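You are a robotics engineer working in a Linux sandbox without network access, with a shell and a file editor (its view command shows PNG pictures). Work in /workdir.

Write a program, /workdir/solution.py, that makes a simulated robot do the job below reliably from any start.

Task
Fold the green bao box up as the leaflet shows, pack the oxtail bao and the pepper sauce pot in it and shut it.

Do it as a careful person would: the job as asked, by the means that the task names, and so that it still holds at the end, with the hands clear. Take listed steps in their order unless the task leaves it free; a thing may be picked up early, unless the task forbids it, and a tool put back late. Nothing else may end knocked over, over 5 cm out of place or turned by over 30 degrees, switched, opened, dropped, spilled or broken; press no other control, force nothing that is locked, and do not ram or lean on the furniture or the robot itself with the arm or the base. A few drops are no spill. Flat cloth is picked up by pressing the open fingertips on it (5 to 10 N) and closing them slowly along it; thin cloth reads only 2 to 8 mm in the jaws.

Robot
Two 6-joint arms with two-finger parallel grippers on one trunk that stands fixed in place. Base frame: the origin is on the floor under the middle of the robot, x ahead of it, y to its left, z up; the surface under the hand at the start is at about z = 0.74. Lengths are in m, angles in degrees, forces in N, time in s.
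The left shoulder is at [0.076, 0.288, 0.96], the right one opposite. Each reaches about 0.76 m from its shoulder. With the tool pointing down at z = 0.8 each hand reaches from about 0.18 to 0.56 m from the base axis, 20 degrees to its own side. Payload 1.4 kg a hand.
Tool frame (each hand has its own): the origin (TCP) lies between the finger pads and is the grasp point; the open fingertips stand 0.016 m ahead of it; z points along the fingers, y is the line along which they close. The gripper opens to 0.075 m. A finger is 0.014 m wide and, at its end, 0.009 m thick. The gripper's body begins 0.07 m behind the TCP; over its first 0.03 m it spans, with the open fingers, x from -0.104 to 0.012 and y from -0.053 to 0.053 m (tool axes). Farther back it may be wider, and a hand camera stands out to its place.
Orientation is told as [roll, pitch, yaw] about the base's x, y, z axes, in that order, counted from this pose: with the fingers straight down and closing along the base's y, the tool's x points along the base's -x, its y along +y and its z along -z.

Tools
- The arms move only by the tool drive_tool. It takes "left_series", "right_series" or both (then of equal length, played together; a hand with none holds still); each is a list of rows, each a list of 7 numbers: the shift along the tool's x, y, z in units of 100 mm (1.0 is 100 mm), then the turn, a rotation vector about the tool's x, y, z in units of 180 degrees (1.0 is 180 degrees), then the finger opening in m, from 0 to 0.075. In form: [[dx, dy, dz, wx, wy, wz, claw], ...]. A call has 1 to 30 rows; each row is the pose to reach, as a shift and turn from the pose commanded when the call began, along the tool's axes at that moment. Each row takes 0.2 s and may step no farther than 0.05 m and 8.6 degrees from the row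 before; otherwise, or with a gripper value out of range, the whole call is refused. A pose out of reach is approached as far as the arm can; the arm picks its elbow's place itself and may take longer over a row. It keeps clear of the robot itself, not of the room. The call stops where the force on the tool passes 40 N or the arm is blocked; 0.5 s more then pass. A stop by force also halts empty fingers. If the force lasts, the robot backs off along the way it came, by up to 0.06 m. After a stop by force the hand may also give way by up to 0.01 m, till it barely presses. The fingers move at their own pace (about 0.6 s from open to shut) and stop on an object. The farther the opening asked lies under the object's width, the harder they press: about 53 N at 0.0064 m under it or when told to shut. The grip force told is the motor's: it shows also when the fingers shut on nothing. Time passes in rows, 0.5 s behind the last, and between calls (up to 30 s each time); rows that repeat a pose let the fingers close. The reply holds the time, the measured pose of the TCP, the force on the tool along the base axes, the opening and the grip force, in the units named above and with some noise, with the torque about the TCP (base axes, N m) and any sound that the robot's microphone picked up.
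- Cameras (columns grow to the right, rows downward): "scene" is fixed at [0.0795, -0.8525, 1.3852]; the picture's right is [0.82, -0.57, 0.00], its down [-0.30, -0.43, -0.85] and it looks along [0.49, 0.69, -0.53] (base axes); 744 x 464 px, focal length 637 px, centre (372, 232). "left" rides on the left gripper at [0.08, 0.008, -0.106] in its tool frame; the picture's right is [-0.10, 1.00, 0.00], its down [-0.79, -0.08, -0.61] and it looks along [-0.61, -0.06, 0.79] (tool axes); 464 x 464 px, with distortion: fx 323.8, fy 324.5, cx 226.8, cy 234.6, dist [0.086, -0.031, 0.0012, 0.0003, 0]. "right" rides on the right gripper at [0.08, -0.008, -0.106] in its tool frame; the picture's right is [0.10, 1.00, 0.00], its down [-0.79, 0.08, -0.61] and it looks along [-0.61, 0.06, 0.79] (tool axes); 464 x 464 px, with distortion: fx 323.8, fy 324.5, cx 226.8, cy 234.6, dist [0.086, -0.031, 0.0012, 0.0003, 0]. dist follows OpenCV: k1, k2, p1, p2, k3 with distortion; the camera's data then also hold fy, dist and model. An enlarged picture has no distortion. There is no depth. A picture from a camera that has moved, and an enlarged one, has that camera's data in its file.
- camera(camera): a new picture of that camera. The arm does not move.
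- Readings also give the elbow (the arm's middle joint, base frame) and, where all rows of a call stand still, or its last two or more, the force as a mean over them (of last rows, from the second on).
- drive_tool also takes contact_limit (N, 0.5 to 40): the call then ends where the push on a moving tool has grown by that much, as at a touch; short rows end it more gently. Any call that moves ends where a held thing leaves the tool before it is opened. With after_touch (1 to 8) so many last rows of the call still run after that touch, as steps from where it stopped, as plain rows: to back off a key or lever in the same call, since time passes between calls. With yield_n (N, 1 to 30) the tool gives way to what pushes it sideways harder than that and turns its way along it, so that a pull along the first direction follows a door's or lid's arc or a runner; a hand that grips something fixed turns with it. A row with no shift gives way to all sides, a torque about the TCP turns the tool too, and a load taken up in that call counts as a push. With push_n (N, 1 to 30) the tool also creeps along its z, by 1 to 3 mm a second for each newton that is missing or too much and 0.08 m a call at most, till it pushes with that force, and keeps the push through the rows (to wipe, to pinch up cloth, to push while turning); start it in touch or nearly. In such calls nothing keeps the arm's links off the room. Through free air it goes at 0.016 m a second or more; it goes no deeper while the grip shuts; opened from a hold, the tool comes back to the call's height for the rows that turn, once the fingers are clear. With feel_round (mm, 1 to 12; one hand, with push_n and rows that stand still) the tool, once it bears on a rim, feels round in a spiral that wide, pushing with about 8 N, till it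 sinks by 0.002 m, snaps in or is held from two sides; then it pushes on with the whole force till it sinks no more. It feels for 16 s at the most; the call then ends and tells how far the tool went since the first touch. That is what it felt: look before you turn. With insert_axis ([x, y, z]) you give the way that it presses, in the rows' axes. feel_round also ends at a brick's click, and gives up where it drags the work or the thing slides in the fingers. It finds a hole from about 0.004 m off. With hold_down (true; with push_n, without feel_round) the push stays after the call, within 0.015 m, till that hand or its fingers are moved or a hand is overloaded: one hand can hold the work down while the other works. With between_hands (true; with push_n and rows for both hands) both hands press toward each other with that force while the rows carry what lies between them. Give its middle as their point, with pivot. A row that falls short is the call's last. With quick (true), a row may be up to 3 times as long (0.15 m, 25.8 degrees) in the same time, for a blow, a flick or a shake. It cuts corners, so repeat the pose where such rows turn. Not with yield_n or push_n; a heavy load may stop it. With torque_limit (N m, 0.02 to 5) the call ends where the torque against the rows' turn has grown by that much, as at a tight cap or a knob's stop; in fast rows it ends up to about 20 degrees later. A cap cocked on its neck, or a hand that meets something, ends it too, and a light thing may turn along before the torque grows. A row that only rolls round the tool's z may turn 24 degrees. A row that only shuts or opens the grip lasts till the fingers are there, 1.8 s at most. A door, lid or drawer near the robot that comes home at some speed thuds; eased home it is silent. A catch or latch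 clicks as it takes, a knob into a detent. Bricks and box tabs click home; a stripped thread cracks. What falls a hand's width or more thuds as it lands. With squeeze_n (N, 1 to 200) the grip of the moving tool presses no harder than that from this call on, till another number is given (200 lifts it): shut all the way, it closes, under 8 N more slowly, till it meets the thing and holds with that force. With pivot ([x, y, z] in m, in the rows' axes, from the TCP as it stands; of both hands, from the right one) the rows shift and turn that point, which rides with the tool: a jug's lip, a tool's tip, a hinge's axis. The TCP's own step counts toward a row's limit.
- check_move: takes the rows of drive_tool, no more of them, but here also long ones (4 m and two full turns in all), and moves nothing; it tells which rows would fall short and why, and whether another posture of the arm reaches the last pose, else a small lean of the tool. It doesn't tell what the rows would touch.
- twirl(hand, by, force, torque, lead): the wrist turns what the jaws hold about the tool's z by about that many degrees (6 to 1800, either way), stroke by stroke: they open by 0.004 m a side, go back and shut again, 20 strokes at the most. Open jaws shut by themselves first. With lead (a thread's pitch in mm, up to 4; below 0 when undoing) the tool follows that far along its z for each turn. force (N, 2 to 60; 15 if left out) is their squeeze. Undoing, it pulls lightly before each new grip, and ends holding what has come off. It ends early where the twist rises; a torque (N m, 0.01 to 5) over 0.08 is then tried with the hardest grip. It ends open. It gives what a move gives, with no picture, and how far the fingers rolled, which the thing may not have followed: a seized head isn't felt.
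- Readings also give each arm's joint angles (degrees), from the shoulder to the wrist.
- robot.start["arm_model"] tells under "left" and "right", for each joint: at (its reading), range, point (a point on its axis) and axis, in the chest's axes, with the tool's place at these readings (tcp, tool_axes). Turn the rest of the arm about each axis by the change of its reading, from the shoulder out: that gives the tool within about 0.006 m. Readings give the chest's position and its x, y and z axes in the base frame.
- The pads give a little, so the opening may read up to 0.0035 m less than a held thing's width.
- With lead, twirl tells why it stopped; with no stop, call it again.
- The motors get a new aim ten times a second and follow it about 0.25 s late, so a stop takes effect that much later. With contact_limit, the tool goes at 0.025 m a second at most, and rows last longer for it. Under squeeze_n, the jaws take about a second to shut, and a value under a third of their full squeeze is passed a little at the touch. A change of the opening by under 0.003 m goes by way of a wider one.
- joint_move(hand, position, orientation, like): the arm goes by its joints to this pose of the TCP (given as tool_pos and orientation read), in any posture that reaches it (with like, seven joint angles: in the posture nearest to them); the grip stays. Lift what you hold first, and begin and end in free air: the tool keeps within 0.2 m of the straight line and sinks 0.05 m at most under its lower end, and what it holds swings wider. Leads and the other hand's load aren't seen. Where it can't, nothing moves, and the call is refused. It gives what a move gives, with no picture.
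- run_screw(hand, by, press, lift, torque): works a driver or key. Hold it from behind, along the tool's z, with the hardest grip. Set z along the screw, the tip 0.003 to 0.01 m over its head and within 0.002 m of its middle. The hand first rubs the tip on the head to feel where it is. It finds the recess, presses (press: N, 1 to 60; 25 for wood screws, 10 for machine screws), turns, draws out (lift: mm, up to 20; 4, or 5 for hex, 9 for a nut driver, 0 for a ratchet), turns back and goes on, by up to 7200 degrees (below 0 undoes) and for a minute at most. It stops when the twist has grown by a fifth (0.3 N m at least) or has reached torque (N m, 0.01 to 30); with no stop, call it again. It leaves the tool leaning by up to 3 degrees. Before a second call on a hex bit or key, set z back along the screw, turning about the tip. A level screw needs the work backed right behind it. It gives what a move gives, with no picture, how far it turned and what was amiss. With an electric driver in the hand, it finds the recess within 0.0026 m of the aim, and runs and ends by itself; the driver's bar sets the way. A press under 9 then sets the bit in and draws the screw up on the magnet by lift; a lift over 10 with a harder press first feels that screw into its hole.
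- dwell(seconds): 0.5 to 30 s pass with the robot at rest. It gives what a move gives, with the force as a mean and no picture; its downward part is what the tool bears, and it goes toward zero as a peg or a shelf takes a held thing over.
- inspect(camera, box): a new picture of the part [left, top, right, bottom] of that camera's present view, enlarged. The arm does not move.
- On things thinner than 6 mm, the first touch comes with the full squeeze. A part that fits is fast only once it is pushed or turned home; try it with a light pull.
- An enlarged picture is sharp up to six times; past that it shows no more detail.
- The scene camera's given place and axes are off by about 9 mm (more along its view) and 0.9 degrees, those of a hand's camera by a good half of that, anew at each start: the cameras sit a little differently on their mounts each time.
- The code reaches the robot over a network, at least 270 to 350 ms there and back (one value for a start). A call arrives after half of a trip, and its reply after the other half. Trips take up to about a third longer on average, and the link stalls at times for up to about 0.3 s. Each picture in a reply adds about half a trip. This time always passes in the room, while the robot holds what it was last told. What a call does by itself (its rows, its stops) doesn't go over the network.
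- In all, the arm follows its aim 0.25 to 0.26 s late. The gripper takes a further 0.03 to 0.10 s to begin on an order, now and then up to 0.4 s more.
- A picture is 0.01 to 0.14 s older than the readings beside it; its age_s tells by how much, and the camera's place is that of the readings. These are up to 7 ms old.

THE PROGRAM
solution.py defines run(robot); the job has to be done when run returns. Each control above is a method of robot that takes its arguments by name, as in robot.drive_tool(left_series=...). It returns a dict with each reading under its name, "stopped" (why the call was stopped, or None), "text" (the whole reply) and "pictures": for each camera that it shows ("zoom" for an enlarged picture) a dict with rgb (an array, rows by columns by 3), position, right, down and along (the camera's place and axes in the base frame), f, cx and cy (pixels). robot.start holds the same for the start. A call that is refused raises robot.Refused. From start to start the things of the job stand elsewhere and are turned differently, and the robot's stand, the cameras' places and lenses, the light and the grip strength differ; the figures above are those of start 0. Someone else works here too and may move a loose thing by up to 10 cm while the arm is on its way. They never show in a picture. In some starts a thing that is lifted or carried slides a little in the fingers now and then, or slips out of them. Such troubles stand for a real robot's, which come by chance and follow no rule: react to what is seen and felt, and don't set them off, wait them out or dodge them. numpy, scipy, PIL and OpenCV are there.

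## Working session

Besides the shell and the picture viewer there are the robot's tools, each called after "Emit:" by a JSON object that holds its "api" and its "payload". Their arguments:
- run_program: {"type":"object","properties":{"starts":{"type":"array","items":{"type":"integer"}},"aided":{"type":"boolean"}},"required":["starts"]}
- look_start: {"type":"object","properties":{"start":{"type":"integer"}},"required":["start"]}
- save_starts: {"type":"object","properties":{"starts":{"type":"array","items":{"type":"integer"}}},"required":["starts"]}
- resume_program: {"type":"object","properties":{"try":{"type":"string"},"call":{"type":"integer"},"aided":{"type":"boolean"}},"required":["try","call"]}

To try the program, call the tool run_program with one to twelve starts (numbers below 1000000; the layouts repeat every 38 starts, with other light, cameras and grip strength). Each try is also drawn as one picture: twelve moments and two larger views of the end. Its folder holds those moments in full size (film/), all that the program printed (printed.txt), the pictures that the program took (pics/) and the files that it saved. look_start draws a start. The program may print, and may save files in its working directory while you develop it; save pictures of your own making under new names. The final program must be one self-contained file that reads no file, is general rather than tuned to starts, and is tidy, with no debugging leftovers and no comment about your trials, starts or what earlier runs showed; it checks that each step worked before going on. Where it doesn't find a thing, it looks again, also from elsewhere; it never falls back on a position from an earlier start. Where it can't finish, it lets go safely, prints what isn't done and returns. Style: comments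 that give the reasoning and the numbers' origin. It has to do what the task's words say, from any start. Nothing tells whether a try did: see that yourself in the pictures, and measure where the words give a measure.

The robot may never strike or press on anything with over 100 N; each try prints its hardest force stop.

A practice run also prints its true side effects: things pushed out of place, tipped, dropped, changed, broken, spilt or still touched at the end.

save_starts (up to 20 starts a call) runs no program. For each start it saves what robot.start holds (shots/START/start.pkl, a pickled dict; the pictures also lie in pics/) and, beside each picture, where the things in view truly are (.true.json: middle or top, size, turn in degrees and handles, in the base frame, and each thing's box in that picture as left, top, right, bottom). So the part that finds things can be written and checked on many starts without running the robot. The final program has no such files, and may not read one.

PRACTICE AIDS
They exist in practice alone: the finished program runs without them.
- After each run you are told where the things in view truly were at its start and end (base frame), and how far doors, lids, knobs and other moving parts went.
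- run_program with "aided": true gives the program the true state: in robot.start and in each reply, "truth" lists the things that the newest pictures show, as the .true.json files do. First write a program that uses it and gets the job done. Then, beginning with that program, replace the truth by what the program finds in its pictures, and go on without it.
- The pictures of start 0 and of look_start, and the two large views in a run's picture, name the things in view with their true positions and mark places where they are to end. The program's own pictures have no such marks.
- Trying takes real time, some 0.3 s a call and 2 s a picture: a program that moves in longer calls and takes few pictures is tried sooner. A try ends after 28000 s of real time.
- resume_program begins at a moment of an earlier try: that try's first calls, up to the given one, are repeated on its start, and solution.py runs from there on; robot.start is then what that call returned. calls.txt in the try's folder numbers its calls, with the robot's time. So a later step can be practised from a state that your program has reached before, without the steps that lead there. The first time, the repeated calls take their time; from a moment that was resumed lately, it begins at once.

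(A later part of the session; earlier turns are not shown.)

```bash
cd /workdir; cat src/base.py src/arm.py src/calib.py src/vision0.py src/dev.py src/see0.py
```

```text
import numpy as np
import cv2
from scipy.spatial.transform import Rotation

TABLE = 0.74
DOWN = np.diag([-1.0, 1.0, -1.0])


def rot(vec):
    """Rotation matrix of a rotation vector in radians."""
    return cv2.Rodrigues(np.asarray(vec, float).reshape(3, 1))[0]


def rotvec(R):
    return Rotation.from_matrix(R).as_rotvec()


def rx(deg):
    return rot([np.radians(deg), 0, 0])


def ry(deg):
    return rot([0, np.radians(deg), 0])


def rz(deg):
    return rot([0, 0, np.radians(deg)])


def pose(R=None, p=(0, 0, 0)):
    T = np.eye(4)
    if R is not None:
        T[:3, :3] = R
    T[:3, 3] = p
    return T


def inv(T):
    return pose(T[:3, :3].T, -T[:3, :3].T @ T[:3, 3])


def apply(T, P):
    return np.asarray(P, float) @ T[:3, :3].T + T[:3, 3]


def about(point, vec):
    """The motion that turns by a rotation vector about an axis through a point."""
    R = rot(vec)
    return pose(R, np.asarray(point) - R @ point)


def blend(A, B, s):
    R = rot(s * rotvec(B[:3, :3] @ A[:3, :3].T)) @ A[:3, :3]
    return pose(R, (1 - s) * A[:3, 3] + s * B[:3, 3])


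def gap(A, B):
    """Distance (m) and angle (degrees) between two poses."""
    return (np.linalg.norm(A[:3, 3] - B[:3, 3]),
            np.degrees(np.linalg.norm(rotvec(A[:3, :3] @ B[:3, :3].T))))


def unit(v):
    v = np.asarray(v, float)
    return v / np.linalg.norm(v)


def read_pose(reply, side):
    R = Rotation.from_euler("xyz", reply[side + "_orientation"], degrees=True).as_matrix()
    return pose(R @ DOWN, reply[side + "_tool_pos"])
SIDES = ("left", "right")
TIP = 0.016          # the fingertips lie this far ahead of the TCP
OPEN = 0.075
STIFFNESS = np.array([80, 80, 80, 12, 12, 10.0])     # N m per radian, from pressing on the table
FRICTION = np.radians([0.17, 0.33, 0.30, 0.20, 0.25, 0.25])     # how far a moving joint trails


class Failure(Exception):
    """A step could not be done; the text says which."""


class Aim:
    """A true tool pose, with the opening and a force that the tool's point `at` is to exert there."""

    def __init__(self, target, grip=None, push=(0, 0, 0), at=(0, 0, TIP)):
        self.target, self.grip, self.push, self.at = target, grip, np.array(push, float), at


class Arm:
    """One arm: its kinematics, and how its true pose differs from the pose that it reads."""

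    def __init__(self, start, side):
        model = start["arm_model"][side]
        self.side = side
        self.used = [i for i, (low, high) in enumerate(model["range"]) if high > low]
        chest = pose(np.array(start["chest axes"], float).T, start["chest position"])
        self.zero = np.radians(model["at"])[self.used]
        self.limits = np.radians(model["range"])[self.used]
        self.points = apply(chest, np.array(model["point"])[self.used])
        self.axes = np.array([unit(chest[:3, :3] @ model["axis"][i]) for i in self.used])
        axes = Rotation.from_matrix(np.array(model["tool_axes"], float).T).as_matrix()
        self.tool = chest @ pose(axes, model["tcp"])
        self.told_mount = inv(read_pose(start, side)) @ View(start["pictures"][side]).told
        self.mount = self.told_mount
        self.error = np.zeros((3, 6))      # per joint: offset, give under load, play
        self.sag = np.zeros(6)             # what weight leaves between command and reading
        self.way = np.zeros(6)             # the way that each joint last went, from -1 to 1
        self.update(start)
        self.command = self.read
        self.grip = min(self.width, OPEN)

    def update(self, reply):
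        self.read = read_pose(reply, self.side)
        self.q = np.radians(reply[self.side + "_joint angles"])[self.used]
        self.width = reply[self.side + "_grip_width"]
        self.force = np.array(reply.get(self.side + "_mean force", reply[self.side + "_force"]))

    def forward(self, q):
        """The tool's pose, and each joint's point and axis, at joint angles q."""
        R, t = np.eye(3), np.zeros(3)
        points, axes = np.empty((6, 3)), np.empty((6, 3))
        for j, (p, a, angle) in enumerate(zip(self.points, self.axes, q - self.zero)):
            points[j], axes[j] = R @ p + t, R @ a
            R = R @ rot(a * angle)
            t = points[j] - R @ p
        return pose(R, t) @ self.tool, points, axes

    def inverse(self, target, q):
        q = np.array(q, float)
        for _ in range(40):
            T, points, axes = self.forward(q)
            miss = np.r_[target[:3, 3] - T[:3, 3], rotvec(target[:3, :3] @ T[:3, :3].T)]
            if np.abs(miss).max() < 1e-4:
                break
            J = np.vstack([np.cross(axes, T[:3, 3] - points).T, axes.T])
            step = np.linalg.solve(J.T @ J + 1e-5 * np.eye(6), J.T @ miss)
            q += step * min(1.0, 0.4 / np.abs(step).max())
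        return q

    def within_limits(self, q, at):
        """Joint angles near q that the arm can take: the point `at` stays, the tool leans instead."""
        low, high = (self.limits + np.radians([2.5, -2.5])).T
        target = self.forward(q)[0]
        for _ in range(8 if ((q < low) | (q > high)).any() else 0):
            q = np.clip(q, low, high)
            free = (q > low) & (q < high)
            T, points, axes = self.forward(q)
            miss = np.r_[apply(target, at) - apply(T, at), 0.02 * rotvec(target[:3, :3] @ T[:3, :3].T)]
            J = np.vstack([np.cross(axes, apply(T, at) - points).T, 0.02 * axes.T]) * free
            q = q + np.linalg.solve(J.T @ J + 1e-6 * np.eye(6), J.T @ miss)
        return q

    def margin(self, target):
        """How many degrees the tightest joint has left at this pose; below 0 it is out of reach."""
        q = self.inverse(target, self.zero)
        if gap(self.forward(q)[0], target)[0] > 0.001:
            return -90.0
        return np.degrees(min((q - self.limits[:, 0]).min(), (self.limits[:, 1] - q).min()))

    def loads(self, q):
        """What each kind of joint error scales with: 1, gravity's torque, and its sign."""
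        T, p, axes = self.forward(q)
        middles = np.array([p[1], (p[1] + p[2]) / 2, (p[2] + p[3]) / 2, (p[3] + p[4]) / 2, p[5],
                            apply(T, [-0.04, 0, -0.09])])
        weights = np.outer([0, 1.4, 1.0, 0.45, 0.4, 0.7], [0, 0, -9.81])     # rough link masses
        torque = np.array([np.cross(middles[j:] - p[j], weights[j:]).sum(0) @ axes[j] for j in range(6)])
        return np.array([np.ones(6), torque / 5, np.tanh(torque / 0.1)])

    def correction(self, q):
        """The motion that takes the pose as read to the true pose."""
        return self.forward(q + (self.error * self.loads(q)).sum(0))[0] @ inv(self.forward(q)[0])

    @property
    def sign(self):
        return 1 if self.side == "left" else -1

    @property
    def pose(self):
        return self.correction(self.q) @ self.read

    @property
    def camera(self):
        return self.pose @ self.mount

    def joints(self, target, q):
        """The joint angles to be read when the tool truly is at the target."""
        for _ in range(2):
            q = self.inverse(inv(self.correction(q)) @ target, q)
        return q

    def commands(self, aims):
        """The (pose, opening) to command for each aim: soft joints need a lead to move and to push."""
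        q, last, grip, result = self.inverse(self.read, self.q), self.pose, self.grip, []
        for aim in aims:
            for share in (0.75, 1.0):
                before, q = q, self.joints(blend(last, aim.target, share), q)
                self.way = np.clip(self.way + (q - before) / FRICTION, -1, 1)
            q = self.within_limits(q, aim.at)
            T, points, axes = self.forward(q)
            lead = np.cross(axes, apply(T, aim.at) - points) @ aim.push / STIFFNESS
            last, grip = aim.target, grip if aim.grip is None else aim.grip
            led = np.clip(q + lead + self.sag + self.way * FRICTION, *(self.limits + np.radians([1, -1])).T)
            result.append((self.forward(led)[0], grip))
        return result


class Rig:
    """Both arms, moved by true poses in the base frame."""

    def __init__(self, robot):
        self.robot = robot
        self.arms = {side: Arm(robot.start, side) for side in SIDES}
        self.left, self.right = self.arms["left"], self.arms["right"]
        self.heard = ""

    def note(self, reply):
        self.reply = reply
        for arm in self.arms.values():
            arm.update(reply)

    def play(self, paths, step=0.03, turn=8.0, hold=0, **options):
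        """Run {arm: [(commanded pose, opening), ...]}; the arms pass their waypoints together."""
        rows = {arm: [] for arm in paths}
        last = {arm: (arm.command, arm.grip) for arm in paths}
        for k in range(max(map(len, paths.values()))):
            aims = {arm: path[min(k, len(path) - 1)] for arm, path in paths.items()}
            spans = [np.array(gap(last[arm][0], aims[arm][0])) / [step, turn] for arm in paths]
            count = max(1, int(np.ceil(np.max(spans) - 1e-6)))
            for arm in paths:
                (A, a), (B, b) = last[arm], aims[arm]
                rows[arm] += [(blend(A, B, s), a + s * (b - a)) for s in np.arange(1, count + 1) / count]
            last = aims
        for arm in paths:
            rows[arm] += [last[arm]] * hold
        for first in range(0, len(rows[arm]), 30):
            series = {}
            for arm in paths:
                shifts = [(inv(arm.command) @ T, grip) for T, grip in rows[arm][first:first + 30]]
                series[arm.side + "_series"] = [
                    np.r_[D[:3, 3] * 10, rotvec(D[:3, :3]) / np.pi, np.clip(grip, 0, OPEN)].tolist()
                    for D, grip in shifts]
            reply = self.robot.drive_tool(**series, **options)
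            self.note(reply)
            for arm in paths:
                arm.command, arm.grip = rows[arm][first:first + 30][-1]
                if reply["stopped"]:
                    arm.command = arm.read
            if reply["stopped"]:
                if "left the tool" in reply["stopped"]:
                    return self.play({arm: path[-1:] for arm, path in paths.items()}, step, turn, hold, **options)
                if "contact_limit" in options:
                    return False
                raise Failure("a move was stopped: " + reply["stopped"])
            if any("out of reach" in key for key in reply):
                raise Failure("a pose was out of reach")
        return True

    def move(self, paths, **options):
        """Like play, with a true pose or an Aim, or a list of them, for each arm."""
        commanded = {}
        for arm, path in paths.items():
            path = path if isinstance(path, list) else [path]
            commanded[arm] = arm.commands([p if isinstance(p, Aim) else Aim(p) for p in path])
        return self.play(commanded, **options)

    def settle(self, paths, **options):
        """Move through free air, then take up what the soft joints left short."""
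        self.move(paths, hold=1, **options)
        for arm in paths:
            lag = arm.inverse(arm.command, arm.q) - arm.inverse(arm.read, arm.q) - arm.way * FRICTION
            arm.sag += 0.3 * (np.clip(lag, -0.012, 0.012) - arm.sag)

    def look(self, camera):
        return View(self.robot.camera(camera=camera)["pictures"][camera])
def find_tip(light, guess):
    """The pixel of a fingertip's end, in a picture in which the finger is the darkest thing."""
    x0, y0 = np.round(guess).astype(int) - 36
    patch = cv2.resize(light[y0:y0 + 72, x0:x0 + 72], None, fx=4, fy=4, interpolation=cv2.INTER_CUBIC)
    level = 0.5 * (np.percentile(patch, 4) + np.percentile(patch[:100], 20))
    labels = cv2.connectedComponents((patch < level).astype(np.uint8))[1]
    foot = labels[-1][labels[-1] > 0]
    if not len(foot):
        return None
    rows, cols = np.nonzero(labels == np.bincount(foot).argmax())
    top = rows.min()
    if top == 0:
        return None
    return np.array([x0 + (cols[np.abs(rows - top - 10) <= 4].mean() + 0.5) / 4, y0 + top / 4]) - 0.5


def hand(tip, yaw=0.0, pitch=0.0, roll=0.0, at=(0, 0, TIP)):
    """The tool pose that puts the tool's point `at` on `tip`."""
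    R = rz(yaw) @ ry(pitch) @ rx(roll) @ DOWN
    return pose(R, np.asarray(tip, float) - R @ at)


def calibrate(rig, box, shots):
    """Fit joint errors, camera mounts and the blank's place to the camera poses that the blank shows."""
    data = {}
    for arm in rig.arms.values():
        own = [s for s in shots if s["arm"] is arm]
        view, width = own[0]["view"], own[0]["width"]
        ends = np.array([[0.006, s * (width / 2 + 0.001), 0.0142] for s in (-1, 1)])
        light = np.median([s["view"].light for s in own], 0).astype(np.float32)
        tips = [find_tip(light, guess) for guess in view.pixels(apply(inv(arm.told_mount), ends))]
        data[arm] = own, view, ends, np.array(tips), [(arm.loads(s["q"]), inv(arm.forward(s["q"])[0]) @ s["read"]) for s in own]
    spread = np.r_[[0.005] * 3, [0.01] * 3, np.radians([0.7, 0.7, 0.7, 2, 1, 2]),
                   np.radians([1e-3, 0.3, 1, 1, 1, 1e-3]), np.radians([1e-3, 0.3, 0.1, 0.25, 0.25, 0.25])]
    spread = np.r_[0.02, 0.02, 0.05, spread, spread]

    def unpack(x):
        for arm, own in zip(data, x[3:].reshape(2, -1)):
            arm.mount = arm.told_mount @ pose(rot(own[3:6]), own[:3])
            arm.error = own[6:].reshape(3, 6)
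        return pose(rot([0, 0, x[2]]) @ box[:3, :3], box[:3, 3] + [x[0], x[1], 0])

    def misses(x):
        place, result = unpack(x), [x / spread]
        for arm, (own, view, ends, tips, known) in data.items():
            result.append((view.pixels(apply(inv(arm.mount), ends)) - tips).ravel() / 0.4)
            for shot, (loads, tool) in zip(own, known):
                T = arm.forward(shot["q"] + (arm.error * loads).sum(0))[0] @ tool
                seen = place @ shot["camera"] @ inv(arm.mount)
                result += [(seen[:3, 3] - T[:3, 3]) / 0.0007, rotvec(seen[:3, :3] @ T[:3, :3].T) / 0.003]
        return np.concatenate(result)

    fit = least_squares(misses, np.zeros(len(spread)), x_scale=spread, loss="soft_l1", f_scale=2, max_nfev=12)
    L('calib', fit.cost, fit.nfev, np.round(fit.x[:3], 4))
    for arm in data: L(arm.side, np.round(arm.mount[:3, 3] * 1000, 1), np.round(np.degrees(arm.error), 2))
    L('rms', np.sqrt(np.mean(fit.fun[len(spread):] ** 2)), 'max', np.abs(fit.fun[len(spread):]).max())
    return unpack(fit.x)


def survey(rig, box):
    shots = []
    for arm, s in ((rig.left, 1), (rig.right, -1)):
        other = rig.right if arm is rig.left else rig.left
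        rig.move({other: Aim(hand([0.27, -s * 0.4, 0.92]), OPEN)}, step=0.045)
        for x, y, h, yaw, pitch, roll in (
                (0.0, 0.10, 0.12, 0, 0, -15), (0.0, 0.06, 0.11, -50, 0, 0), (0.02, 0.07, 0.09, -90, -15, 10),
                (0.06, 0.05, 0.10, -90, -20, -25), (0.0, 0.0, 0.10, -40, -15, -25), (0.0, 0.02, 0.10, 0, -25, 0),
                (0.04, 0.02, 0.12, 0, -5, -40), (0.0, 0.10, 0.10, 45, 0, 0), (0.06, 0.10, 0.08, 0, 10, -20)):
            T = hand(box[:3, 3] + [x - 0.03, s * y, h], s * yaw, pitch, s * roll)
            if arm.margin(T) < 4:
                L('skip', arm.side, x, y, yaw, pitch, roll)
                continue
            rig.move({arm: Aim(T, OPEN)}, step=0.045, hold=2)
            view = rig.look(arm.side)
            camera, count = fit_flat(view, inv(box) @ arm.camera)
            L(arm.side, count)
            shots.append(dict(arm=arm, view=view, camera=camera, q=arm.q, read=arm.read, width=arm.width))
    return calibrate(rig, box, shots)
from scipy.optimize import least_squares
FLAT = panel_frames({})
_out = first_hit(FLAT, np.array([0, 0, 1.0]), RIM_POINT + RIM_NORMAL * 0.004)[1] < 0
P0 = RIM_POINT[_out] + [0, 0, CARD / 2]; N0 = RIM_NORMAL[_out]; T0 = np.cross([0, 0, 1], N0)
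def fit_flat(v, C, reaches=(45, 25, 12, 6, 3, 3)):
    C0 = C.copy(); x = np.zeros(6)
    dark = ((v.light < 90) & (v.green < 0.12 * v.light + 4)).astype(np.uint8)
    dark = cv2.morphologyEx(dark, cv2.MORPH_OPEN, np.ones((3, 3)))
    v.blocked = cv2.dilate(dark, np.ones((7, 7))).astype(np.float32)
    cam = lambda x: C0 @ pose(rot(x[3:]), x[:3])
    for reach in reaches:
        W = inv(cam(x)); uv = v.pixels(apply(W, P0)); t = v.pixels(apply(W, P0 + T0 * 1e-3)) - uv; o = v.pixels(apply(W, P0 + N0 * 1e-3)) - uv
        n = np.c_[t[:, 1], -t[:, 0]]; n /= np.linalg.norm(n, axis=1)[:, None] + 1e-9; n *= np.sign((n * o).sum(1))[:, None]
        s = np.arange(-reach - 2, reach + 2.01, 0.5)
        line = uv[:, None] + n[:, None] * s[None, :, None]
        g = v.sample(v.green, line); b = v.sample(v.blocked, line, 1.0)
        d = g[:, :-4] - g[:, 4:]; d[np.isnan(d) | (b[:, 2:-2] > 0)] = 0; s = s[2:-2]
        k = np.argmax(d * (1 - 0.4 * (s / reach) ** 2), 1); k = np.clip(k, 2, len(s) - 3); i = np.arange(len(k))
        w = np.maximum(d[i[:, None], k[:, None] + np.arange(-2, 3)] - 0.6 * d[i, k][:, None], 0) + 1e-9
        off = (w * s[k[:, None] + np.arange(-2, 3)]).sum(1) / w.sum(1)
        ok = d[i, k] > 8
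        tgt = (uv * n).sum(1) + off
        f = lambda x: np.r_[((v.pixels(apply(inv(cam(x)), P0[ok])) * n[ok]).sum(1) - tgt[ok]), x[:3] / 0.01 * reach * 0.2, x[3:] / 0.06 * reach * 0.2]
        r = least_squares(f, x, loss='cauchy', f_scale=max(0.5, reach / 6), x_scale=[.01] * 3 + [.05] * 3); x = r.x
    return cam(x), int((np.abs(r.fun[:-6]) < 1).sum())
import pickle, time, os
_LOG = open('log.txt', 'w')
def L(*a):
    print(*[np.round(x, 4).tolist() if isinstance(x, np.ndarray) else round(float(x), 4) if isinstance(x, (float, np.floating)) else x for x in a], file=_LOG, flush=True)
HIDE = []
def truth(r):
    return {t['name'].replace('green bao box', '').strip(): t for t in r.get('truth', [])}
def angles(r):
    return ' '.join('%s=%.0f' % (''.join(w[0] for w in n.split()), t['now']) for n, t in sorted(truth(r).items()) if 'now' in t and abs(t['now']) > 1.5 and not any(h in n for h in HIDE))
def true_box(r):
    b = truth(r)['']
    return pose(rz(b['yaw'] + 90), b['centre'][:2] + [TABLE + CARD / 2])
_STD = set(['stopped', 'text', 'time', 'chest position', 'chest axes', 'truth', 'pictures'] + [s + k for s in ('left', 'right') for k in ('_tool_pos', '_orientation', '_force', '_mean force', '_wrist_torque', '_grip_width', '_finger_force', '_joint angles', '_elbow', " joints allow a turn about the tool's z of")])
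class Spy:
    """counts calls, logs unusual reply keys"""
    def __init__(self, robot):
        self.r = robot; self.start = robot.start; self.Refused = robot.Refused; self.n = 0; self.spent = {}; self.last = robot.start; self.known = truth(robot.start)
    def __getattr__(self, name):
        def call(**kw):
            t0 = time.time(); r = getattr(self.r, name)(**kw); self.n += 1; self.spent[name] = self.spent.get(name, 0) + time.time() - t0; self.last = r; self.known.update(truth(r))
            extra = {k: v for k, v in r.items() if k not in _STD}
            if name in ('drive_tool', 'dwell', 'joint_move') and (extra or r['stopped']): L('   #%d' % self.n, name, r['stopped'], extra)
            return r
        return call
def save(rig, name, **extra):
    extra['gauge'] = getattr(rig, 'gauge', np.eye(4))
    if hasattr(rig, 'scene'): extra['scene'] = (dict(f=rig.scene[0].f, centre=rig.scene[0].centre, dist=rig.scene[0].dist), rig.scene[1])
    pickle.dump(dict(arms={s: a.__dict__ for s, a in rig.arms.items()}, n=rig.robot.n, folds=getattr(rig, 'folds', {}), **extra), open(name + '.pkl', 'wb'))
    L('== saved', name, 'at call', rig.robot.n)
def load(robot, path):
    d = pickle.load(open('/workdir/runs/' + path + '.pkl', 'rb'))
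    rig = Rig.__new__(Rig); rig.robot = Spy(robot); rig.robot.n = d['n']; rig.heard = ''
    rig.arms = {}
    for s in SIDES:
        a = Arm.__new__(Arm); a.sag = np.zeros(6); a.way = np.zeros(6); a.__dict__.update(d['arms'][s]); rig.arms[s] = a
        old = a.read; a.update(robot.start); g = gap(old, a.read); L('resume', s, 'off by', np.round(g, 4))
        if g[0] > 0.003: a.command = a.read @ inv(old) @ a.command
    rig.left, rig.right = rig.arms['left'], rig.arms['right']; rig.reply = robot.start
    rig.gauge = d.get('gauge', np.eye(4)); rig.folds = d.get('folds', {})
    if 'scene' in d:
        v = View.__new__(View); v.__dict__.update(d['scene'][0]); rig.scene = (v, d['scene'][1])
    return rig, d
def snap(rig, name, point=None, size=0.2, cam='scene'):
    if point is None: im = rig.robot.camera(camera=cam)['pictures'][cam]['rgb']
    else:
        v = rig.scene if cam == 'scene' else None
        c = apply(inv(v[1]), point); uv = v[0].pixels(c); h = size / c[2] * v[0].f[0] / 2
        im = rig.robot.inspect(camera=cam, box=[float(max(uv[0] - h * 1.6, 0)), float(max(uv[1] - h, 0)), float(min(uv[0] + h * 1.6, 744)), float(min(uv[1] + h, 464))])['pictures']['zoom']['rgb']
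    cv2.imwrite('s_%03d_%s.png' % (rig.robot.n, name), im[..., ::-1])
def status(rig, box, tag, arms=None):
    out = []
    for a in arms or rig.arms.values():
        out += [a.side[0], np.round(apply(inv(box) @ a.pose, [0, 0, TIP]) * 1000, 1), 'F', np.round(box[:3, :3].T @ a.force, 1), 'w', round(a.width * 1000, 1)]
    kdata(rig); t = truth(rig.robot.last); b = t.get('')
    L('#%d' % rig.robot.n, tag, *out, angles(rig.robot.last), (b['centre'], b['yaw'], b['tilt']) if b else '')
KD = []
def kdata(rig):
    for a in rig.arms.values():
        r = rig.reply; T, p, ax = a.forward(a.q)
        J = np.vstack([np.cross(ax, T[:3, 3] - p).T, ax.T])
        tau = J.T @ np.r_[a.force, r[a.side + '_wrist_torque']]
        dq = a.inverse(a.command, a.q) - a.inverse(a.read, a.q)
        KD.append((a.side, dq, tau))
    pickle.dump(KD, open('kd.pkl', 'wb'))

_REF = {'': ('centre', (0, 0)), 'front wall': ('pivot', (-56, 0)), 'back wall': ('pivot', (56, 0)), 'left outer wall': ('pivot', (0, 90.7)), 'right outer wall': ('pivot', (0, -90.7))}
def true_box(r):
    t = truth(r); A = np.array([p for n, (k, p) in _REF.items() if n in t]) / 1000; B = np.array([t[n][k][:2] for n, (k, p) in _REF.items() if n in t])
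    if len(A) < 3: return pose(rz(t['']['yaw'] + 90), t['']['centre'][:2] + [TABLE + CARD / 2])
    a, b = A - A.mean(0), B - B.mean(0); R = rz(np.degrees(np.arctan2((a[:, 0] * b[:, 1] - a[:, 1] * b[:, 0]).sum(), (a * b).sum())))
    return pose(R, np.r_[B.mean(0) - R[:2, :2] @ A.mean(0), TABLE + CARD / 2])
def st(rig, tag, *arms):
    r = rig.robot.last; b = tb(rig); box = rig.gauge @ b; out = []
    for a in arms: out += [a.side[0], np.round(apply(inv(box) @ a.pose, [0, 0, TIP]) * 1000).astype(int), 'F', np.round(box[:3, :3].T @ a.force).astype(int), 'w', round(a.width * 1000, 1), rig.reply[a.side + '_finger_force']]
    L('#%d' % rig.robot.n, tag, *out, angles(dict(truth=rig.robot.known.values())), 'box', np.round(b[:2, 3] * 1000).astype(int), round(np.degrees(np.arctan2(b[1, 0], b[0, 0])), 1), *(['TILT', rig.robot.known['']['tilt']] if rig.robot.known['']['tilt'] else []))
def tb(rig): return true_box(rig.robot.last if '' in truth(rig.robot.last) else dict(truth=rig.robot.known.values()))
def tbox(rig): return rig.gauge @ tb(rig)
def zoom(rig, name, dz=0.05, size=0.3): snap(rig, name, tb(rig)[:3, 3] + [0.02, 0, dz], size)

def guarded(f):
    def run(robot):
        try: f(robot)
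        except Failure as e: L('FAILURE', e)
    return run
_Q = [False]
def quiet(v): _Q[0] = v
_st = st
def st(rig, tag, *arms):
    if not _Q[0]: _st(rig, tag, *arms)
def tilt(rig, arm):
    R = inv(rig.box)[:3, :3] @ arm.pose[:3, :3] @ DOWN
    return np.round(Rotation.from_matrix(R).as_euler('ZYX', degrees=True), 1)
_ALIAS = {'front wall': 'front', 'back wall': 'back', 'lid': 'lid'}
def _name(n):
    n = _ALIAS.get(n, n)
    for a, b in ((' outer wall', ' outer'), (' inner wall', ' inner'), (' wall top', ' top'), (' lid wing', ' wing')): n = n.replace(a, b)
    return 'tuck' if 'tuck' in n else n
def see(rig, picture=False):
    if picture: rig.robot.camera(camera='scene')
    if not hasattr(rig, 'folds'): rig.folds = {}
    rig.folds.update({_name(n): t['now'] for n, t in rig.robot.known.items() if 'now' in t})
    rig.box = tbox(rig)
    return rig.folds
```

```bash
cd /workdir; cat src/fold.py src/move.py src/walls.py src/ears.py src/sides.py src/lid.py
```

```text
THICK = 0.009        # a fingertip's thickness
HALF = 0.007         # and half its width
UP = np.array([0, 0, 1.0])


def grasp_axes(arm, yaw, pitch, roll, lean=0.0):
    """A hand's axes in the box's frame. The angles are the right hand's; the left one mirrors them."""
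    return ry(-lean) @ rz(-arm.sign * yaw) @ ry(pitch) @ rx(-arm.sign * roll) @ DOWN


def touch(box, arm, point, toward, angles, push=(0, 0, 0), width=0.0, finger=0):
    """The aim that puts a fingertip's foremost corner, seen along `toward`, on a point of the box's frame."""
    R = grasp_axes(arm, *angles)
    middle = np.array([0, finger * (width + THICK) / 2, TIP])
    half = np.array([HALF, THICK / 2 if finger else THICK + width / 2, 0])
    at = middle + half * np.clip(R.T @ toward / 0.15, -1, 1)
    return Aim(box @ pose(R, point - R @ at), width, box[:3, :3] @ push, at)


def keyed(keys, x):
    keys = np.array(keys, float)
    return [np.interp(x, keys[:, 0], column) for column in keys[:, 1:].T]


def steps(a, b, size=9):
    return np.linspace(a, b, int(np.ceil(abs(b - a) / size)) + 1)


def beside(rig, arm):
    """A pose on the arm's own side from which all work on the box can be reached in a straight line."""
    return touch(rig.box, arm, [-0.01, arm.sign * 0.22, 0.13], -UP, (90, -30, 0))


def hold(rig, arm, x, y, width=0.0, force=20, angles=(90, -38, 0), high=0.1):
    box = rig.box
    f = lambda z, N=0: touch(box, arm, [x, y, z], -UP, angles, -N * UP, width)
    rig.settle({arm: [f(high), f(0.012)]}, squeeze_n=200)
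    rig.move({arm: [f(-0.003), f(0.001, force)]}, step=0.01, hold=1)
    return [f(0.001), f(0.012), f(high)]


def hook(rig, arm, hinge, out, length, top, angles, N):
    """Hook a flat flap's edge and carry it up. hinge: point on the crease; out: direction to the edge."""
    out, box = np.array(out, float), rig.box

    def f(a, r=length, z=0.0, push=0, down=0):
        along = out * np.cos(np.radians(a)) + UP * np.sin(np.radians(a))
        return touch(box, arm, hinge + along * r + UP * z, -out - UP, angles, -unit(along + out) * push - UP * down)

    for clear in length + np.array([0.003, 0.006, 0.002, 0.009]):
        rig.settle({arm: [f(0, clear, 0.04), f(0, clear, 0.007)]}, squeeze_n=200)
        rig.move({arm: [f(0, clear, -0.001), f(0, clear, -0.001, 0, 4)]}, step=0.005, hold=1)
        rig.move({arm: f(0, length, -0.001, N + 2, 4)}, step=0.008, hold=1)
        rig.move({arm: [f(a, push=N) for a in (6, 12)]}, hold=1); st(rig, 'caught', arm)
        if abs((apply(inv(box) @ arm.pose, f(0).at) - hinge) @ out - length) < 0.014:
            break
        rig.move({arm: [pose(None, UP * 0.02) @ arm.pose]})
    rig.move({arm: [f(a, push=N) for a in steps(12, top)[1:]]}, hold=1); st(rig, 'carried', arm)
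    rig.move({arm: [f(top, length + 0.015), f(top * 0.6, length + 0.025)]}, hold=1); st(rig, 'let go', arm)


def press(rig, arm, folds, name, point, angles, face=-1, **more):
    """The aim that puts the fingertips on a point of a panel, on its outer (-1) or inner (1) face."""
    frame = panel_frames(folds)[name]
    return touch(rig.box, arm, apply(frame, [*point, face * CARD / 2]), -face * frame[:3, 2], angles, **more)
def heading(T):
    return np.degrees(np.arctan2(T[1, 0], T[0, 0]))


def rest(rig, *arms):
    rig.move({arm: hand([0.3, arm.sign * 0.3, 0.93], 0, -10, -arm.sign * 15) for arm in arms}, step=0.045)


def drag(rig, goal, N=9):
    """Slide the blank to a goal under two fingers pressed on its side flaps."""
    box = rig.box
    spots = {arm: np.array([0.0, arm.sign * 0.19, 0]) for arm in rig.arms.values()}

    def f(arm, p, z, push=(0, 0, 0)):
        R = grasp_axes(arm, 0, -5, 0)
        return Aim(pose(R, p + UP * z - R @ [0, 0, TIP]), 0.0, push)

    def tips():
        return {arm: apply(arm.pose, [0, 0, TIP]) * [1, 1, 0] + UP * box[2, 3] for arm in spots}

    rig.settle({a: [f(a, apply(box, spots[a]), z) for z in (0.1, 0.012)] for a in spots}, squeeze_n=200)
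    rig.move({a: [f(a, apply(box, spots[a]), 0, -UP * n) for n in (0, N)] for a in spots}, step=0.008, hold=1)
    spots = {arm: apply(inv(box), p) for arm, p in tips().items()}
    for share in (0.5, 0.55, 0.65, 0.75):
        here = tips()
        way = {a: apply(goal, spots[a]) - here[a] for a in spots}
        L('way', *[np.round(w[:2] * 1000) for w in way.values()])
        if max(np.linalg.norm(w) for w in way.values()) < 0.006:
            break
        push = {a: N * (share * way[a] / max(np.linalg.norm(way[a]), 0.006) - UP) for a in spots}
        rig.move({a: [f(a, here[a], 0, push[a]), f(a, here[a] + way[a], 0, push[a])] for a in spots}, step=0.01, hold=1); st(rig, 'dragged')
    rig.move({a: [f(a, p, 0, -UP * 2), f(a, p, 0.012), f(a, p, 0.1)] for a, p in tips().items()}); st(rig, 'up')


def shift(rig, arm, centre, yaw, to, height):
    f = lambda p, z, grip=None: Aim(hand([p[0], p[1], TABLE + z], yaw, -10), grip)
    rig.settle({arm: [f(centre, 0.1, OPEN), f(centre, 0.06)]}, squeeze_n=200)
    rig.move({arm: f(centre, height)}, step=0.015, hold=1)
    rig.move({arm: f(centre, height, 0.0)}, hold=6, squeeze_n=10); L('grip', arm.width, arm.force)
    rig.move({arm: [f(centre, 0.07), f(to, 0.07)]}, step=0.02); L('carried', arm.width)
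    rig.move({arm: f(to, height)}, step=0.012, hold=1)
    rig.move({arm: f(to, height, OPEN)}, hold=3, squeeze_n=200)
    rig.move({arm: f(to, 0.1)})
BACK_KEYS = [(45, 0.085, 0, 0, 76), (65, 0.065, 10, 20, 62), (85, 0.058, 20, 15, 60),
             (100, 0.055, 25, 5, 60), (120, 0.052, 28, -5, 55), (145, 0.052, 25, -20, 45)]


def behind_back(rig, arm, a, y=0.066, push=0.0):
    r, *angles = keyed(BACK_KEYS, a)
    return press(rig, arm, {"back": a}, "back", (0.056 + r, arm.sign * y), angles, push=push * panel_frames({"back": a})["back"][:3, 2])


def on_wing(rig, arm, back, wing, twist, out=0.050, grip=None, lid=0):
    name = arm.side + " wing"
    frame = panel_frames({"back": back, "lid": lid, name: wing})[name]
    return Aim(rig.box @ frame @ pose(grasp_axes(arm, twist, 0, 90), (0.186, arm.sign * (0.0825 + out), 0)), grip)


def crack_wing(rig):
    Lh, Rh = rig.left, rig.right
    rig.move({Lh: touch(rig.box, Lh, [0.15, 0.17, 0.1], -UP, (0, -5, 0))})
    up = hold(rig, Rh, 0.108, -0.02, 0.0, 20, (90, -33, 0)); st(rig, 'held', Rh)
    hook(rig, Lh, np.array([0.18, 0.0825, 0]), (0, 1, 0), 0.0583, 50, (0, -5, -5), 4)
    rig.move({Rh: up})


def raise_back(rig):
    Lh, Rh = rig.left, rig.right
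    up = hold(rig, Rh, -0.04, -0.06, 0.0, 20, (90, -38, -20)); st(rig, 'held', Rh)
    w = rig.folds['left wing']
    rig.settle({Lh: [on_wing(rig, Lh, 0, 45, 0, 0.11, 0.02), on_wing(rig, Lh, 0, w + 4, 0, 0.09, 0.02)]}); st(rig, 'before', Lh)
    rig.move({Lh: on_wing(rig, Lh, 0, w + 7, 0, 0.048)}, step=0.012); st(rig, 'round', Lh)
    rig.move({Lh: on_wing(rig, Lh, 0, w + 7, 0, 0.048, 0.0)}, hold=5, squeeze_n=35); st(rig, 'pinched', Lh)
    for k in ((30, 30, 5), (60, 28, 22), (90, 25, 42), (115, 25, 50)):
        rig.move({Lh: on_wing(rig, Lh, *k, 0.048)}, step=0.015, hold=1); st(rig, 'back %d' % k[0], Lh)
    for k in ((90, 10, 48), (88, -15, 48), (86, -32, 48), (80, 0, 40), (60, 5, 28)):
        rig.move({Lh: on_wing(rig, Lh, *k, 0.048)}, step=0.015, hold=1); st(rig, 'wing %d' % k[1], Lh)
    rig.move({Lh: on_wing(rig, Lh, 60, 5, 28, grip=0.03)}, hold=2, squeeze_n=200); st(rig, 'open', Lh)
    rig.move({Lh: on_wing(rig, Lh, 60, 10, 28, 0.1)}); st(rig, 'off', Lh)
    rig.move({Rh: up}); see(rig); save(rig, 'back1')


def overfold_back(rig):
    Lh, Rh = rig.left, rig.right
    a = rig.folds['back'] - 10
    rig.move({Lh: Aim(pose(None, (0.02, 0.04, 0)) @ behind_back(rig, Lh, a, 0.175).target, 0.0)})
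    up = hold(rig, Rh, -0.0, -0.2, 0.075, 20, (90, -38, 0)); st(rig, 'held', Rh)
    rig.settle({Lh: behind_back(rig, Lh, a, 0.175)}); st(rig, 'entry', Lh)
    rig.move({Lh: behind_back(rig, Lh, a)}); st(rig, 'under', Lh)
    rig.move({Lh: [behind_back(rig, Lh, x, push=np.interp(x, [100, 152], [1, 7])) for x in steps(a, 152)]}, hold=1); st(rig, 'over', Lh)
    rig.robot.dwell(seconds=5)
    rig.move({Lh: [behind_back(rig, Lh, x) for x in steps(152, 68)]}); st(rig, 'eased', Lh)
    rig.move({Lh: behind_back(rig, Lh, 68, 0.19), Rh: up})
def fold_front(rig):
    Lh, Rh = rig.left, rig.right
    rig.move({Lh: beside(rig, Lh), Rh: beside(rig, Rh)})
    up = hold(rig, Lh, -0.010, 0.03, 0.045, 20, (90, -38, -4), high=0.13); st(rig, 'held', Lh)
    rig.move({Rh: touch(rig.box, Rh, [-0.125, -0.12, 0.08], -UP, (90, -25, 0))})
    hook(rig, Rh, np.array([-0.056, -0.04, 0]), (-1, 0, 0), 0.0663, 70, (90, -22, 6), 6)
    rig.move({Rh: touch(rig.box, Rh, [-0.125, -0.06, 0.02], -UP, (90, -20, -10))})
    rig.move({Lh: up}); a = see(rig, True)['front'] - 12
    up = hold(rig, Lh, 0.0, 0.2, 0.075, 20, high=0.13); st(rig, 'held', Lh)

    def f(a, push=0):
        normal = panel_frames({"front": a})["front"][:3, 2]
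        angles = keyed([(15, 90, -15, -15), (60, 90, -15, -12), (150, 90, -15, -8)], a)
        return press(rig, Rh, {"front": a}, "front", (-0.056 - 0.050, -0.04), angles, push=push * normal)
    rig.move({Rh: [f(x, np.interp(x, [100, 150], [1, 6])) for x in steps(a, 150)]}, hold=1); st(rig, 'over', Rh)
    rig.robot.dwell(seconds=5)
    rig.move({Rh: [f(x) for x in steps(150, 68)] + [touch(rig.box, Rh, [-0.1, -0.06, 0.12], -UP, (90, -15, 0))]}); st(rig, 'eased', Rh)
    rig.move({Lh: up + [beside(rig, Lh)], Rh: beside(rig, Rh)})


def grip_front(rig, arm, force=18):
    frame = rig.box @ panel_frames(rig.folds)["front"]
    spot = apply(inv(rig.box) @ frame, [-0.056 - 0.055, arm.sign * 0.063, 0])
    R = ry(rig.folds["front"] - 90) @ grasp_axes(arm, 90, -37, 0)

    def f(lift, grip, N=0):
        return Aim(rig.box @ pose(R, spot - lift * R[:, 2]), grip, -N * UP, (0, 0, 0))
    rig.settle({arm: [f(0.09, 0.035), f(0.045, 0.035)]}, squeeze_n=200)
    rig.move({arm: f(0, 0.035)}, step=0.015)
    rig.move({arm: f(0, 0.0)}, hold=3)
    rig.move({arm: f(0, 0.0, force)}, step=0.012); st(rig, 'gripped', arm)
    return [f(0, 0.0), f(0, 0.035), f(0, 0.035), f(0, 0.035), f(0.09, 0.035)]


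def ear_aim(rig, arm, wall, a, z, r, angles, push=0.0, **more):
    """The aim that holds an ear at this angle with the corner of a fingertip."""
    name = "%s %s ear" % (arm.side, wall)
    far = 1 if wall == "back" else -1
    folds = {wall: rig.folds[wall], name: a}
    normal = panel_frames(folds)[name][:3, 2]
    return press(rig, arm, folds, name, (far * (0.056 + z), arm.sign * (0.0886 + r)), angles, push=push * normal, **more)


def moved(aim, box, shift, grip=None):
    return Aim(pose(None, box[:3, :3] @ shift) @ aim.target, aim.grip if grip is None else grip)


def start_back_ear(rig, arm, a, **more):
    return ear_aim(rig, arm, "back", a, 0.032, 0.040, keyed([(0, 0, 0, 64), (90, 10, -4, 70)], a), **more)


def finish_back_ear(rig, arm, a, **more):
    angles = keyed([(45, 90, -38, -18, 14), (110, 90, -36, -14, 10), (160, 90, -28, -20, 10)], a)
    return ear_aim(rig, arm, "back", a, np.interp(a, [60, 130], [0.034, 0.028]), 0.036, angles, **more)


def on_front_ear(rig, arm, a, **more):
    r = np.interp(a, [40, 90], [0.040, 0.033])
    width = np.interp(a, [30, 75, 110, 145, 163], [0.0, 0.055, 0.050, 0.027, 0.012])
    return ear_aim(rig, arm, "front", a, 0.032, r, (90, -48, 0), width=width, finger=arm.sign, **more)


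def fold_back_ear(rig, arm):
    s = arm.sign
    f = lambda a, **k: start_back_ear(rig, arm, a, **k)
    rig.settle({arm: [moved(f(-20), rig.box, [0, s * 0.07, 0.03]), moved(f(-20), rig.box, [0, s * 0.035, 0])]})
    rig.move({arm: f(-20)}); st(rig, 'behind', arm)
    rig.move({arm: [f(x, push=0.5) for x in steps(-20, 92, 12)]}, hold=1); st(rig, 'started', arm)
    rig.move({arm: [f(70), moved(f(45), rig.box, [0, s * 0.02, 0]), moved(f(45), rig.box, [-0.01, s * 0.07, 0.03])]})
    f = lambda a, **k: finish_back_ear(rig, arm, a, **k)
    rig.settle({arm: [moved(f(25), rig.box, [-0.02, s * 0.06, 0.03]), moved(f(25), rig.box, [0, s * 0.02, 0])]}); st(rig, 'again', arm)
    for a, b in ((25, 110), (110, 160)):
        rig.move({arm: [f(x, push=0.5) for x in steps(a, b, 12)]}, hold=1); st(rig, 'ear %d' % b, arm)
    rig.move({arm: [f(x) for x in steps(160, 70, 15)] + [moved(f(70), rig.box, [-0.01, s * 0.05, 0.02])]}); st(rig, 'eased', arm)


def fold_front_ear(rig, arm):
    s = arm.sign
    f = lambda a, **k: on_front_ear(rig, arm, a, **k)
    rig.settle({arm: [moved(f(-18), rig.box, [0.02, s * 0.06, 0.05]), moved(f(-18), rig.box, [0, s * 0.04, 0])]})
    rig.move({arm: f(-18)}); st(rig, 'behind', arm)
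    for a, b in ((-18, 110), (110, 163)):
        rig.move({arm: [f(x, push=0.5) for x in steps(a, b, 12)]}, hold=2); st(rig, 'ear %d' % b, arm)
    rig.move({arm: [f(x) for x in steps(163, 80, 15)] + [moved(f(80), rig.box, [0, s * 0.05, 0.04])]}); st(rig, 'eased', arm)


ROLL_PATH = [(0.245, 0.010, 0, -5, 20), (0.205, 0.011, 0, -5, 22), (0.178, 0.017, 0, -10, 30), (0.169, 0.036, 0, -20, 30),
             (0.151, 0.061, 0, -35, 25), (0.127, 0.078, 0.02, -40, 25), (0.098, 0.086, 0.04, -40, 25),
             (0.071, 0.084, 0.042, -40, 22), (0.046, 0.076, 0.044, -40, 15), (0.042, 0.055, 0.044, -40, 8), (0.046, 0.032, 0.040, -40, 3)]


def roll_aim(rig, arm, y, z, width, pitch, roll):
    s = arm.sign
    return touch(rig.box, arm, [0.008, s * y, z], [0, -s, 0], (0, pitch, roll), width=width, finger=-s)


def roll_side(rig, arm):
    s = arm.sign
    hook(rig, arm, np.array([0.0, s * 0.160, 0]), (0, s, 0), 0.0674, 75, (0, -5, -6), 4)
    aims = [roll_aim(rig, arm, *k) for k in ROLL_PATH]
    rig.settle({arm: aims[0]})
    rig.move({arm: aims[1:]}, step=0.012, hold=1); st(rig, 'rolled', arm)


def astride(rig, arm, w, z=0.032, roll=0, down=0, y=0.092, pitch=-40, x=0.008):
    R = grasp_axes(arm, 0, pitch, roll)
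    return Aim(rig.box @ pose(R, np.array([x, arm.sign * (y - max(w, 0.007) / 2), z]) - R[:, 2] * TIP), w, -UP * down, (0.012, 0, -0.07))


def nudge_back(rig, arm):
    f = lambda a, y=0.088, p=0: press(rig, arm, {"back": a}, "lid", (0.156, arm.sign * y), (-6, 0, 68), push=(-p, 0, 0))
    rig.settle({arm: [f(80, 0.19), f(50, 0.17)]})
    rig.move({arm: [f(50)] + [f(a, p=0.5) for a in steps(50, 93)]}, hold=1); st(rig, 'nudged', arm)
    rig.move({arm: [f(72), f(72, 0.18), beside(rig, arm)]}); st(rig, 'off', arm)
def astride(rig, arm, w, z=0.032, down=0, y=0.092, pitch=-40, x=0.008, at=(0.0, 0, -0.078)):
    R = grasp_axes(arm, 0, pitch, 0)
    return Aim(rig.box @ pose(R, np.array([x, arm.sign * (y - max(w, 0.007) / 2), z]) - R[:, 2] * TIP), w, -UP * down, at)


def over_ears(rig, arm, x, z, w, N=0):
    R = grasp_axes(arm, 0, -37, 0)
    return Aim(rig.box @ pose(R, np.array([x, arm.sign * 0.0886, z]) - R[:, 2] * TIP), w, -UP * N, (0.007, 0, TIP))


def stand_on_ears(rig, arm, force=15, there=False):
    f = lambda *a: over_ears(rig, arm, *a)
    if not there:
        rig.settle({arm: [f(-0.03, 0.12, 0.06), f(-0.005, 0.08, 0.06)]}, squeeze_n=200)
    rig.move({arm: [f(0.012, 0.025, 0.03 if there else 0.06), f(0.012, 0.015, 0.014)]}, step=0.015, hold=2, squeeze_n=200); st(rig, 'astride', arm)
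    rig.move({arm: [f(0.012, 0.003, 0.014), f(0.012, 0.005, 0.014, force)]}, step=0.01, hold=1); st(rig, 'down', arm)


def leave_wall(rig, arm):
    f = lambda *a: over_ears(rig, arm, *a)
    rig.move({arm: [f(0.012, 0.012, 0.012), f(0.012, 0.025, 0.05), f(0.012, 0.025, 0.05), f(-0.005, 0.08, 0.05), f(-0.03, 0.12, 0.05), beside(rig, arm)]}, squeeze_n=200)


def nudge_front(rig, arm):
    f = lambda a, y=0.06: press(rig, arm, {"front": a}, "front", (-0.056 - 0.052, arm.sign * y), (90, -20, -12))
    rig.settle({arm: [moved(f(55), rig.box, [0, 0, 0.07]), f(55)]})
    rig.move({arm: [f(a) for a in steps(55, 97)]}, hold=1); st(rig, 'front nudged', arm)
    rig.move({arm: [f(65), moved(f(65), rig.box, [0, 0, 0.07]), beside(rig, arm)]})


def lock_ears(rig, arm, other, force=15):
    n = lambda a, y=0.088, p=0: press(rig, other, {"back": a}, "lid", (0.156, other.sign * y), (-6, 0, 68), push=(-p, 0, 0))
    rig.settle({other: [n(80, 0.19), n(50, 0.17)]})
    rig.move({other: [n(50)] + [n(a, p=1) for a in steps(50, 89)]}, hold=1); st(rig, "nudged", other)
    rig.move({arm: over_ears(rig, arm, 0.012, 0.005, 0.0, force)}, hold=3); st(rig, 'shut', arm)
    rig.move({other: [n(72), n(72, 0.18), beside(rig, other)]}); st(rig, 'off', other)


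def raise_side(rig, arm):
    s = arm.sign
    hook(rig, arm, np.array([0.0, s * 0.160, 0]), (0, s, 0), 0.0674, 75, (0, -5, -6), 4)
    aims = [roll_aim(rig, arm, *k) for k in ROLL_PATH]
    rig.settle({arm: aims[0]})
    rig.move({arm: aims[1:7] + [roll_aim(rig, arm, 0.088, 0.075, 0.04, -40, 25)]}, step=0.012, hold=3); st(rig, 'raised', arm)
    rig.move({arm: [aims[5], roll_aim(rig, arm, 0.19, 0.07, 0.02, -35, 25), roll_aim(rig, arm, 0.24, 0.09, 0.0, -20, 25)]}); st(rig, 'left', arm)


def roll_side(rig, arm):
    aims = [roll_aim(rig, arm, *k) for k in ROLL_PATH]
    rig.settle({arm: [roll_aim(rig, arm, 0.23, 0.05, 0.0, -20, 25), roll_aim(rig, arm, 0.18, 0.04, 0.0, -20, 30)]})
    rig.move({arm: aims[4:]}, step=0.012, hold=1); see(rig); st(rig, 'rolled', arm)
    g = lambda *a, **k: astride(rig, arm, *a, **k)
    P = dict(pitch=-48, x=0.035)
    rig.move({arm: g(0.040, 0.025, y=0.100)}, step=0.01)
    rig.move({arm: g(0.024, 0.025)}, hold=2)
    rig.move({arm: g(0.024, 0.016, y=0.1005, **P)}, step=0.01, hold=1); st(rig, 'low', arm)
    rig.move({arm: g(0.0, 0.016, **P)}, hold=9, squeeze_n=6); st(rig, 'shut', arm)
    rig.move({arm: [g(0.0, 0.012, N, **P) for N in (12, 20, 20, 26)]}, step=0.008, hold=2); st(rig, 'down', arm)
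    rig.move({arm: [g(0.0, 0.014, 3, **P), g(0.03, 0.022, y=0.1035, **P)]}, step=0.01, hold=2, squeeze_n=200); see(rig); st(rig, 'open', arm)
def pack(rig, arm, centre, yaw, spot, width):
    f = lambda p, yaw, z, grip=None: Aim(hand([p[0], p[1], TABLE + z], yaw, -28), grip)
    to, turned = apply(rig.box, [*spot, 0]), heading(rig.box) - arm.sign * 90
    rig.settle({arm: [f(centre, yaw, 0.13, OPEN), f(centre, yaw, 0.06)]}, squeeze_n=200)
    rig.move({arm: f(centre, yaw, 0.010)}, step=0.015, hold=1)
    rig.move({arm: f(centre, yaw, 0.010, 0.0)}, hold=6, squeeze_n=10); L('grip', arm.width, arm.force)
    side = apply(rig.box, [-0.01, arm.sign * 0.2, 0])
    rig.settle({arm: [f(centre, yaw, 0.10), f(side, turned, 0.11), f(to, turned, 0.10)]}, step=0.025); L('carried', arm.width)
    rig.move({arm: f(to, turned, 0.012)}, step=0.012, hold=1); st(rig, 'set down', arm)
    rig.move({arm: f(to, turned, 0.012, width + 0.010)}, hold=3, squeeze_n=200)
    rig.move({arm: [f(to, turned, 0.10), beside(rig, arm)]})


def on_tuck(rig, arm, lid, tuck, grip=None, d=0.030, y=0.060, slant=0):
    frame = panel_frames({"back": rig.folds["back"], "lid": lid, "tuck": tuck})["tuck"]
    z = -np.array([np.sin(np.radians(slant)), arm.sign * np.cos(np.radians(slant)), 0])
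    across = np.array([0, 0, -arm.sign])
    R = np.array([np.cross(across, z), across, z]).T
    return Aim(rig.box @ frame @ pose(R, (0.2324 + d, arm.sign * y, 0)), grip)


def pinch_tuck(rig, arm, tuck, slant=0):
    f = lambda *a, more=0: on_tuck(rig, arm, 0, tuck, *a, slant=slant + more)
    rig.settle({arm: [f(0.04, 0.06, 0.15, more=30), f(0.04, 0.05, 0.105, more=20)]}, squeeze_n=200)
    rig.move({arm: f(0.04)}, step=0.015, hold=1)
    rig.move({arm: f(0.0)}, hold=5, squeeze_n=35); st(rig, 'pinched', arm)


def leave_tuck(rig, arm, lid, tuck, slant=0):
    f = lambda *a, more=0: on_tuck(rig, arm, lid, tuck, *a, slant=slant + more)
    rig.move({arm: [f(0.045), f(0.045), f(0.045), f(0.045, 0.045, 0.105, more=15), f(0.045, 0.05, 0.15, more=25)]}, squeeze_n=200)


def on_lid_wing(rig, arm, a, **more):
    name = arm.side + " wing"
    folds = {"back": rig.folds["back"], name: a}
    r = np.interp(a, [40, 90], [0.044, 0.036])
    width = np.interp(a, [30, 75, 110, 145, 163, 172], [0.0, 0.058, 0.054, 0.029, 0.012, 0.005])
    return press(rig, arm, folds, name, (0.1229 + 0.056, arm.sign * (0.0825 + r)), (90, -72, 0), width=width, finger=-arm.sign,
                 push=0.5 * panel_frames(folds)[name][:3, 2])


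def fold_wing(rig, arm, top=170):
    s = arm.sign
    f = lambda a: on_lid_wing(rig, arm, a)
    rig.settle({arm: [moved(f(-22), rig.box, [-0.02, s * 0.07, 0.02]), moved(f(-22), rig.box, [0, s * 0.05, 0])]}, squeeze_n=200)
    rig.move({arm: f(-22)}); st(rig, 'behind', arm)
    for a, b in ((-22, 100), (100, top)):
        rig.move({arm: [f(x) for x in steps(a, b, 12)]}, hold=2); see(rig, True); st(rig, 'wing %d' % b, arm)
    rig.move({arm: [f(x) for x in steps(top, 70, 15)] + [moved(f(70), rig.box, [0, s * 0.05, 0.0])]}); st(rig, 'eased', arm)


def on_roof(rig, arm, back, lid, tuck, roll, spare=0.0, d=0.032):
    """One fingertip on the tuck, d from its crease, and the other behind the ridge on the lid."""
    frames = panel_frames({"back": back, "lid": lid, "tuck": tuck})
    R = grasp_axes(arm, 90, -36, roll)
    across = R[:, 1] * np.sign(R[0, 1])
    front = apply(frames["tuck"], [0.2324 + d, 0, -CARD / 2])
    inward = frames["lid"][:3, 2]
    reach = (apply(frames["lid"], [0.2, 0, -CARD / 2]) - front) @ inward / min(across @ inward, -0.05)
    width = np.clip(reach + spare, 0.02, OPEN)
    return Aim(rig.box @ pose(R, front + across * width / 2 - R @ [0.007, 0, TIP]), width, -UP * np.interp(lid, [0, 40], [0, 0.6]))


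ROOF_KEYS = [(84, 0, 55, -12, 0.03), (84, 0, 100, -10, 0.015), (85, 18, 118, -10, 0.0), (85, 38, 125, -17, 0),
             (85, 54, 125, -27, 0), (85, 66, 119, -32, 0), (85, 74, 110, -32, 0, 0.029), (85, 82, 100, -32, 0, 0.024)]


def on_lid(rig, arm, lid, u=0.080, roll=0, width=0.07, N=0):
    return press(rig, arm, {"back": 85, "lid": lid}, "lid", (0.1229 + u, 0), (90, -36, roll), width=width,
                 finger=arm.sign, push=-UP * N)


def backstop(rig, arm):
    f = lambda away, y: touch(rig.box, arm, [0.061 + away, arm.sign * y, 0.04], [-1, 0, 0], (0, 0, 66))
    rig.settle({arm: [f(0.02, 0.18), f(0.015, 0.10), f(0.012, 0.005)]})
    rig.move({arm: f(0.0, 0.005)}, step=0.006); st(rig, 'backstop', arm)
    return [f(0.015, 0.005), f(0.02, 0.18), beside(rig, arm)]


def shut_lid(rig, arm, other):
    f = lambda *k: on_roof(rig, arm, *k)
    first = f(*ROOF_KEYS[0])
    rig.settle({arm: [moved(first, rig.box, [-0.02, arm.sign * 0.16, 0.04]), moved(first, rig.box, [-0.003, 0, 0.028])]}, squeeze_n=200)
    B = rig.box
    def look(tag): see(rig, True); rig.box = B; st(rig, tag, arm)
    for k in ROOF_KEYS:
        rig.move({arm: f(*k)}, step=0.01, hold=2); look('roof %d %d' % k[1:3]); L('   miss', np.round((arm.pose[:3, 3] - f(*k).target[:3, 3]) * 1000), np.round(np.degrees(arm.sag), 2))
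        if k[1] >= 38 and rig.folds['lid'] < 27: zoom(rig, 'stuck', 0.08, 0.2); return
    zoom(rig, 'in', 0.06, 0.25)
    rig.move({arm: on_lid(rig, arm, 82, roll=-25, N=1.5)}, step=0.01, hold=2); look('open')
    rig.move({arm: [on_lid(rig, arm, 88, roll=-12, N=2), on_lid(rig, arm, 96, roll=5, N=4)]}, step=0.008, hold=2); look('down'); zoom(rig, 'down', 0.06, 0.25)
    rig.move({arm: [on_lid(rig, arm, 92, roll=5), moved(on_lid(rig, arm, 88), rig.box, [0, 0, 0.06]), beside(rig, arm)]}); look('off')
    rig.move({arm: hand([0.3, -0.35, 0.93])}); rig.robot.dwell(seconds=10); look('later')
```

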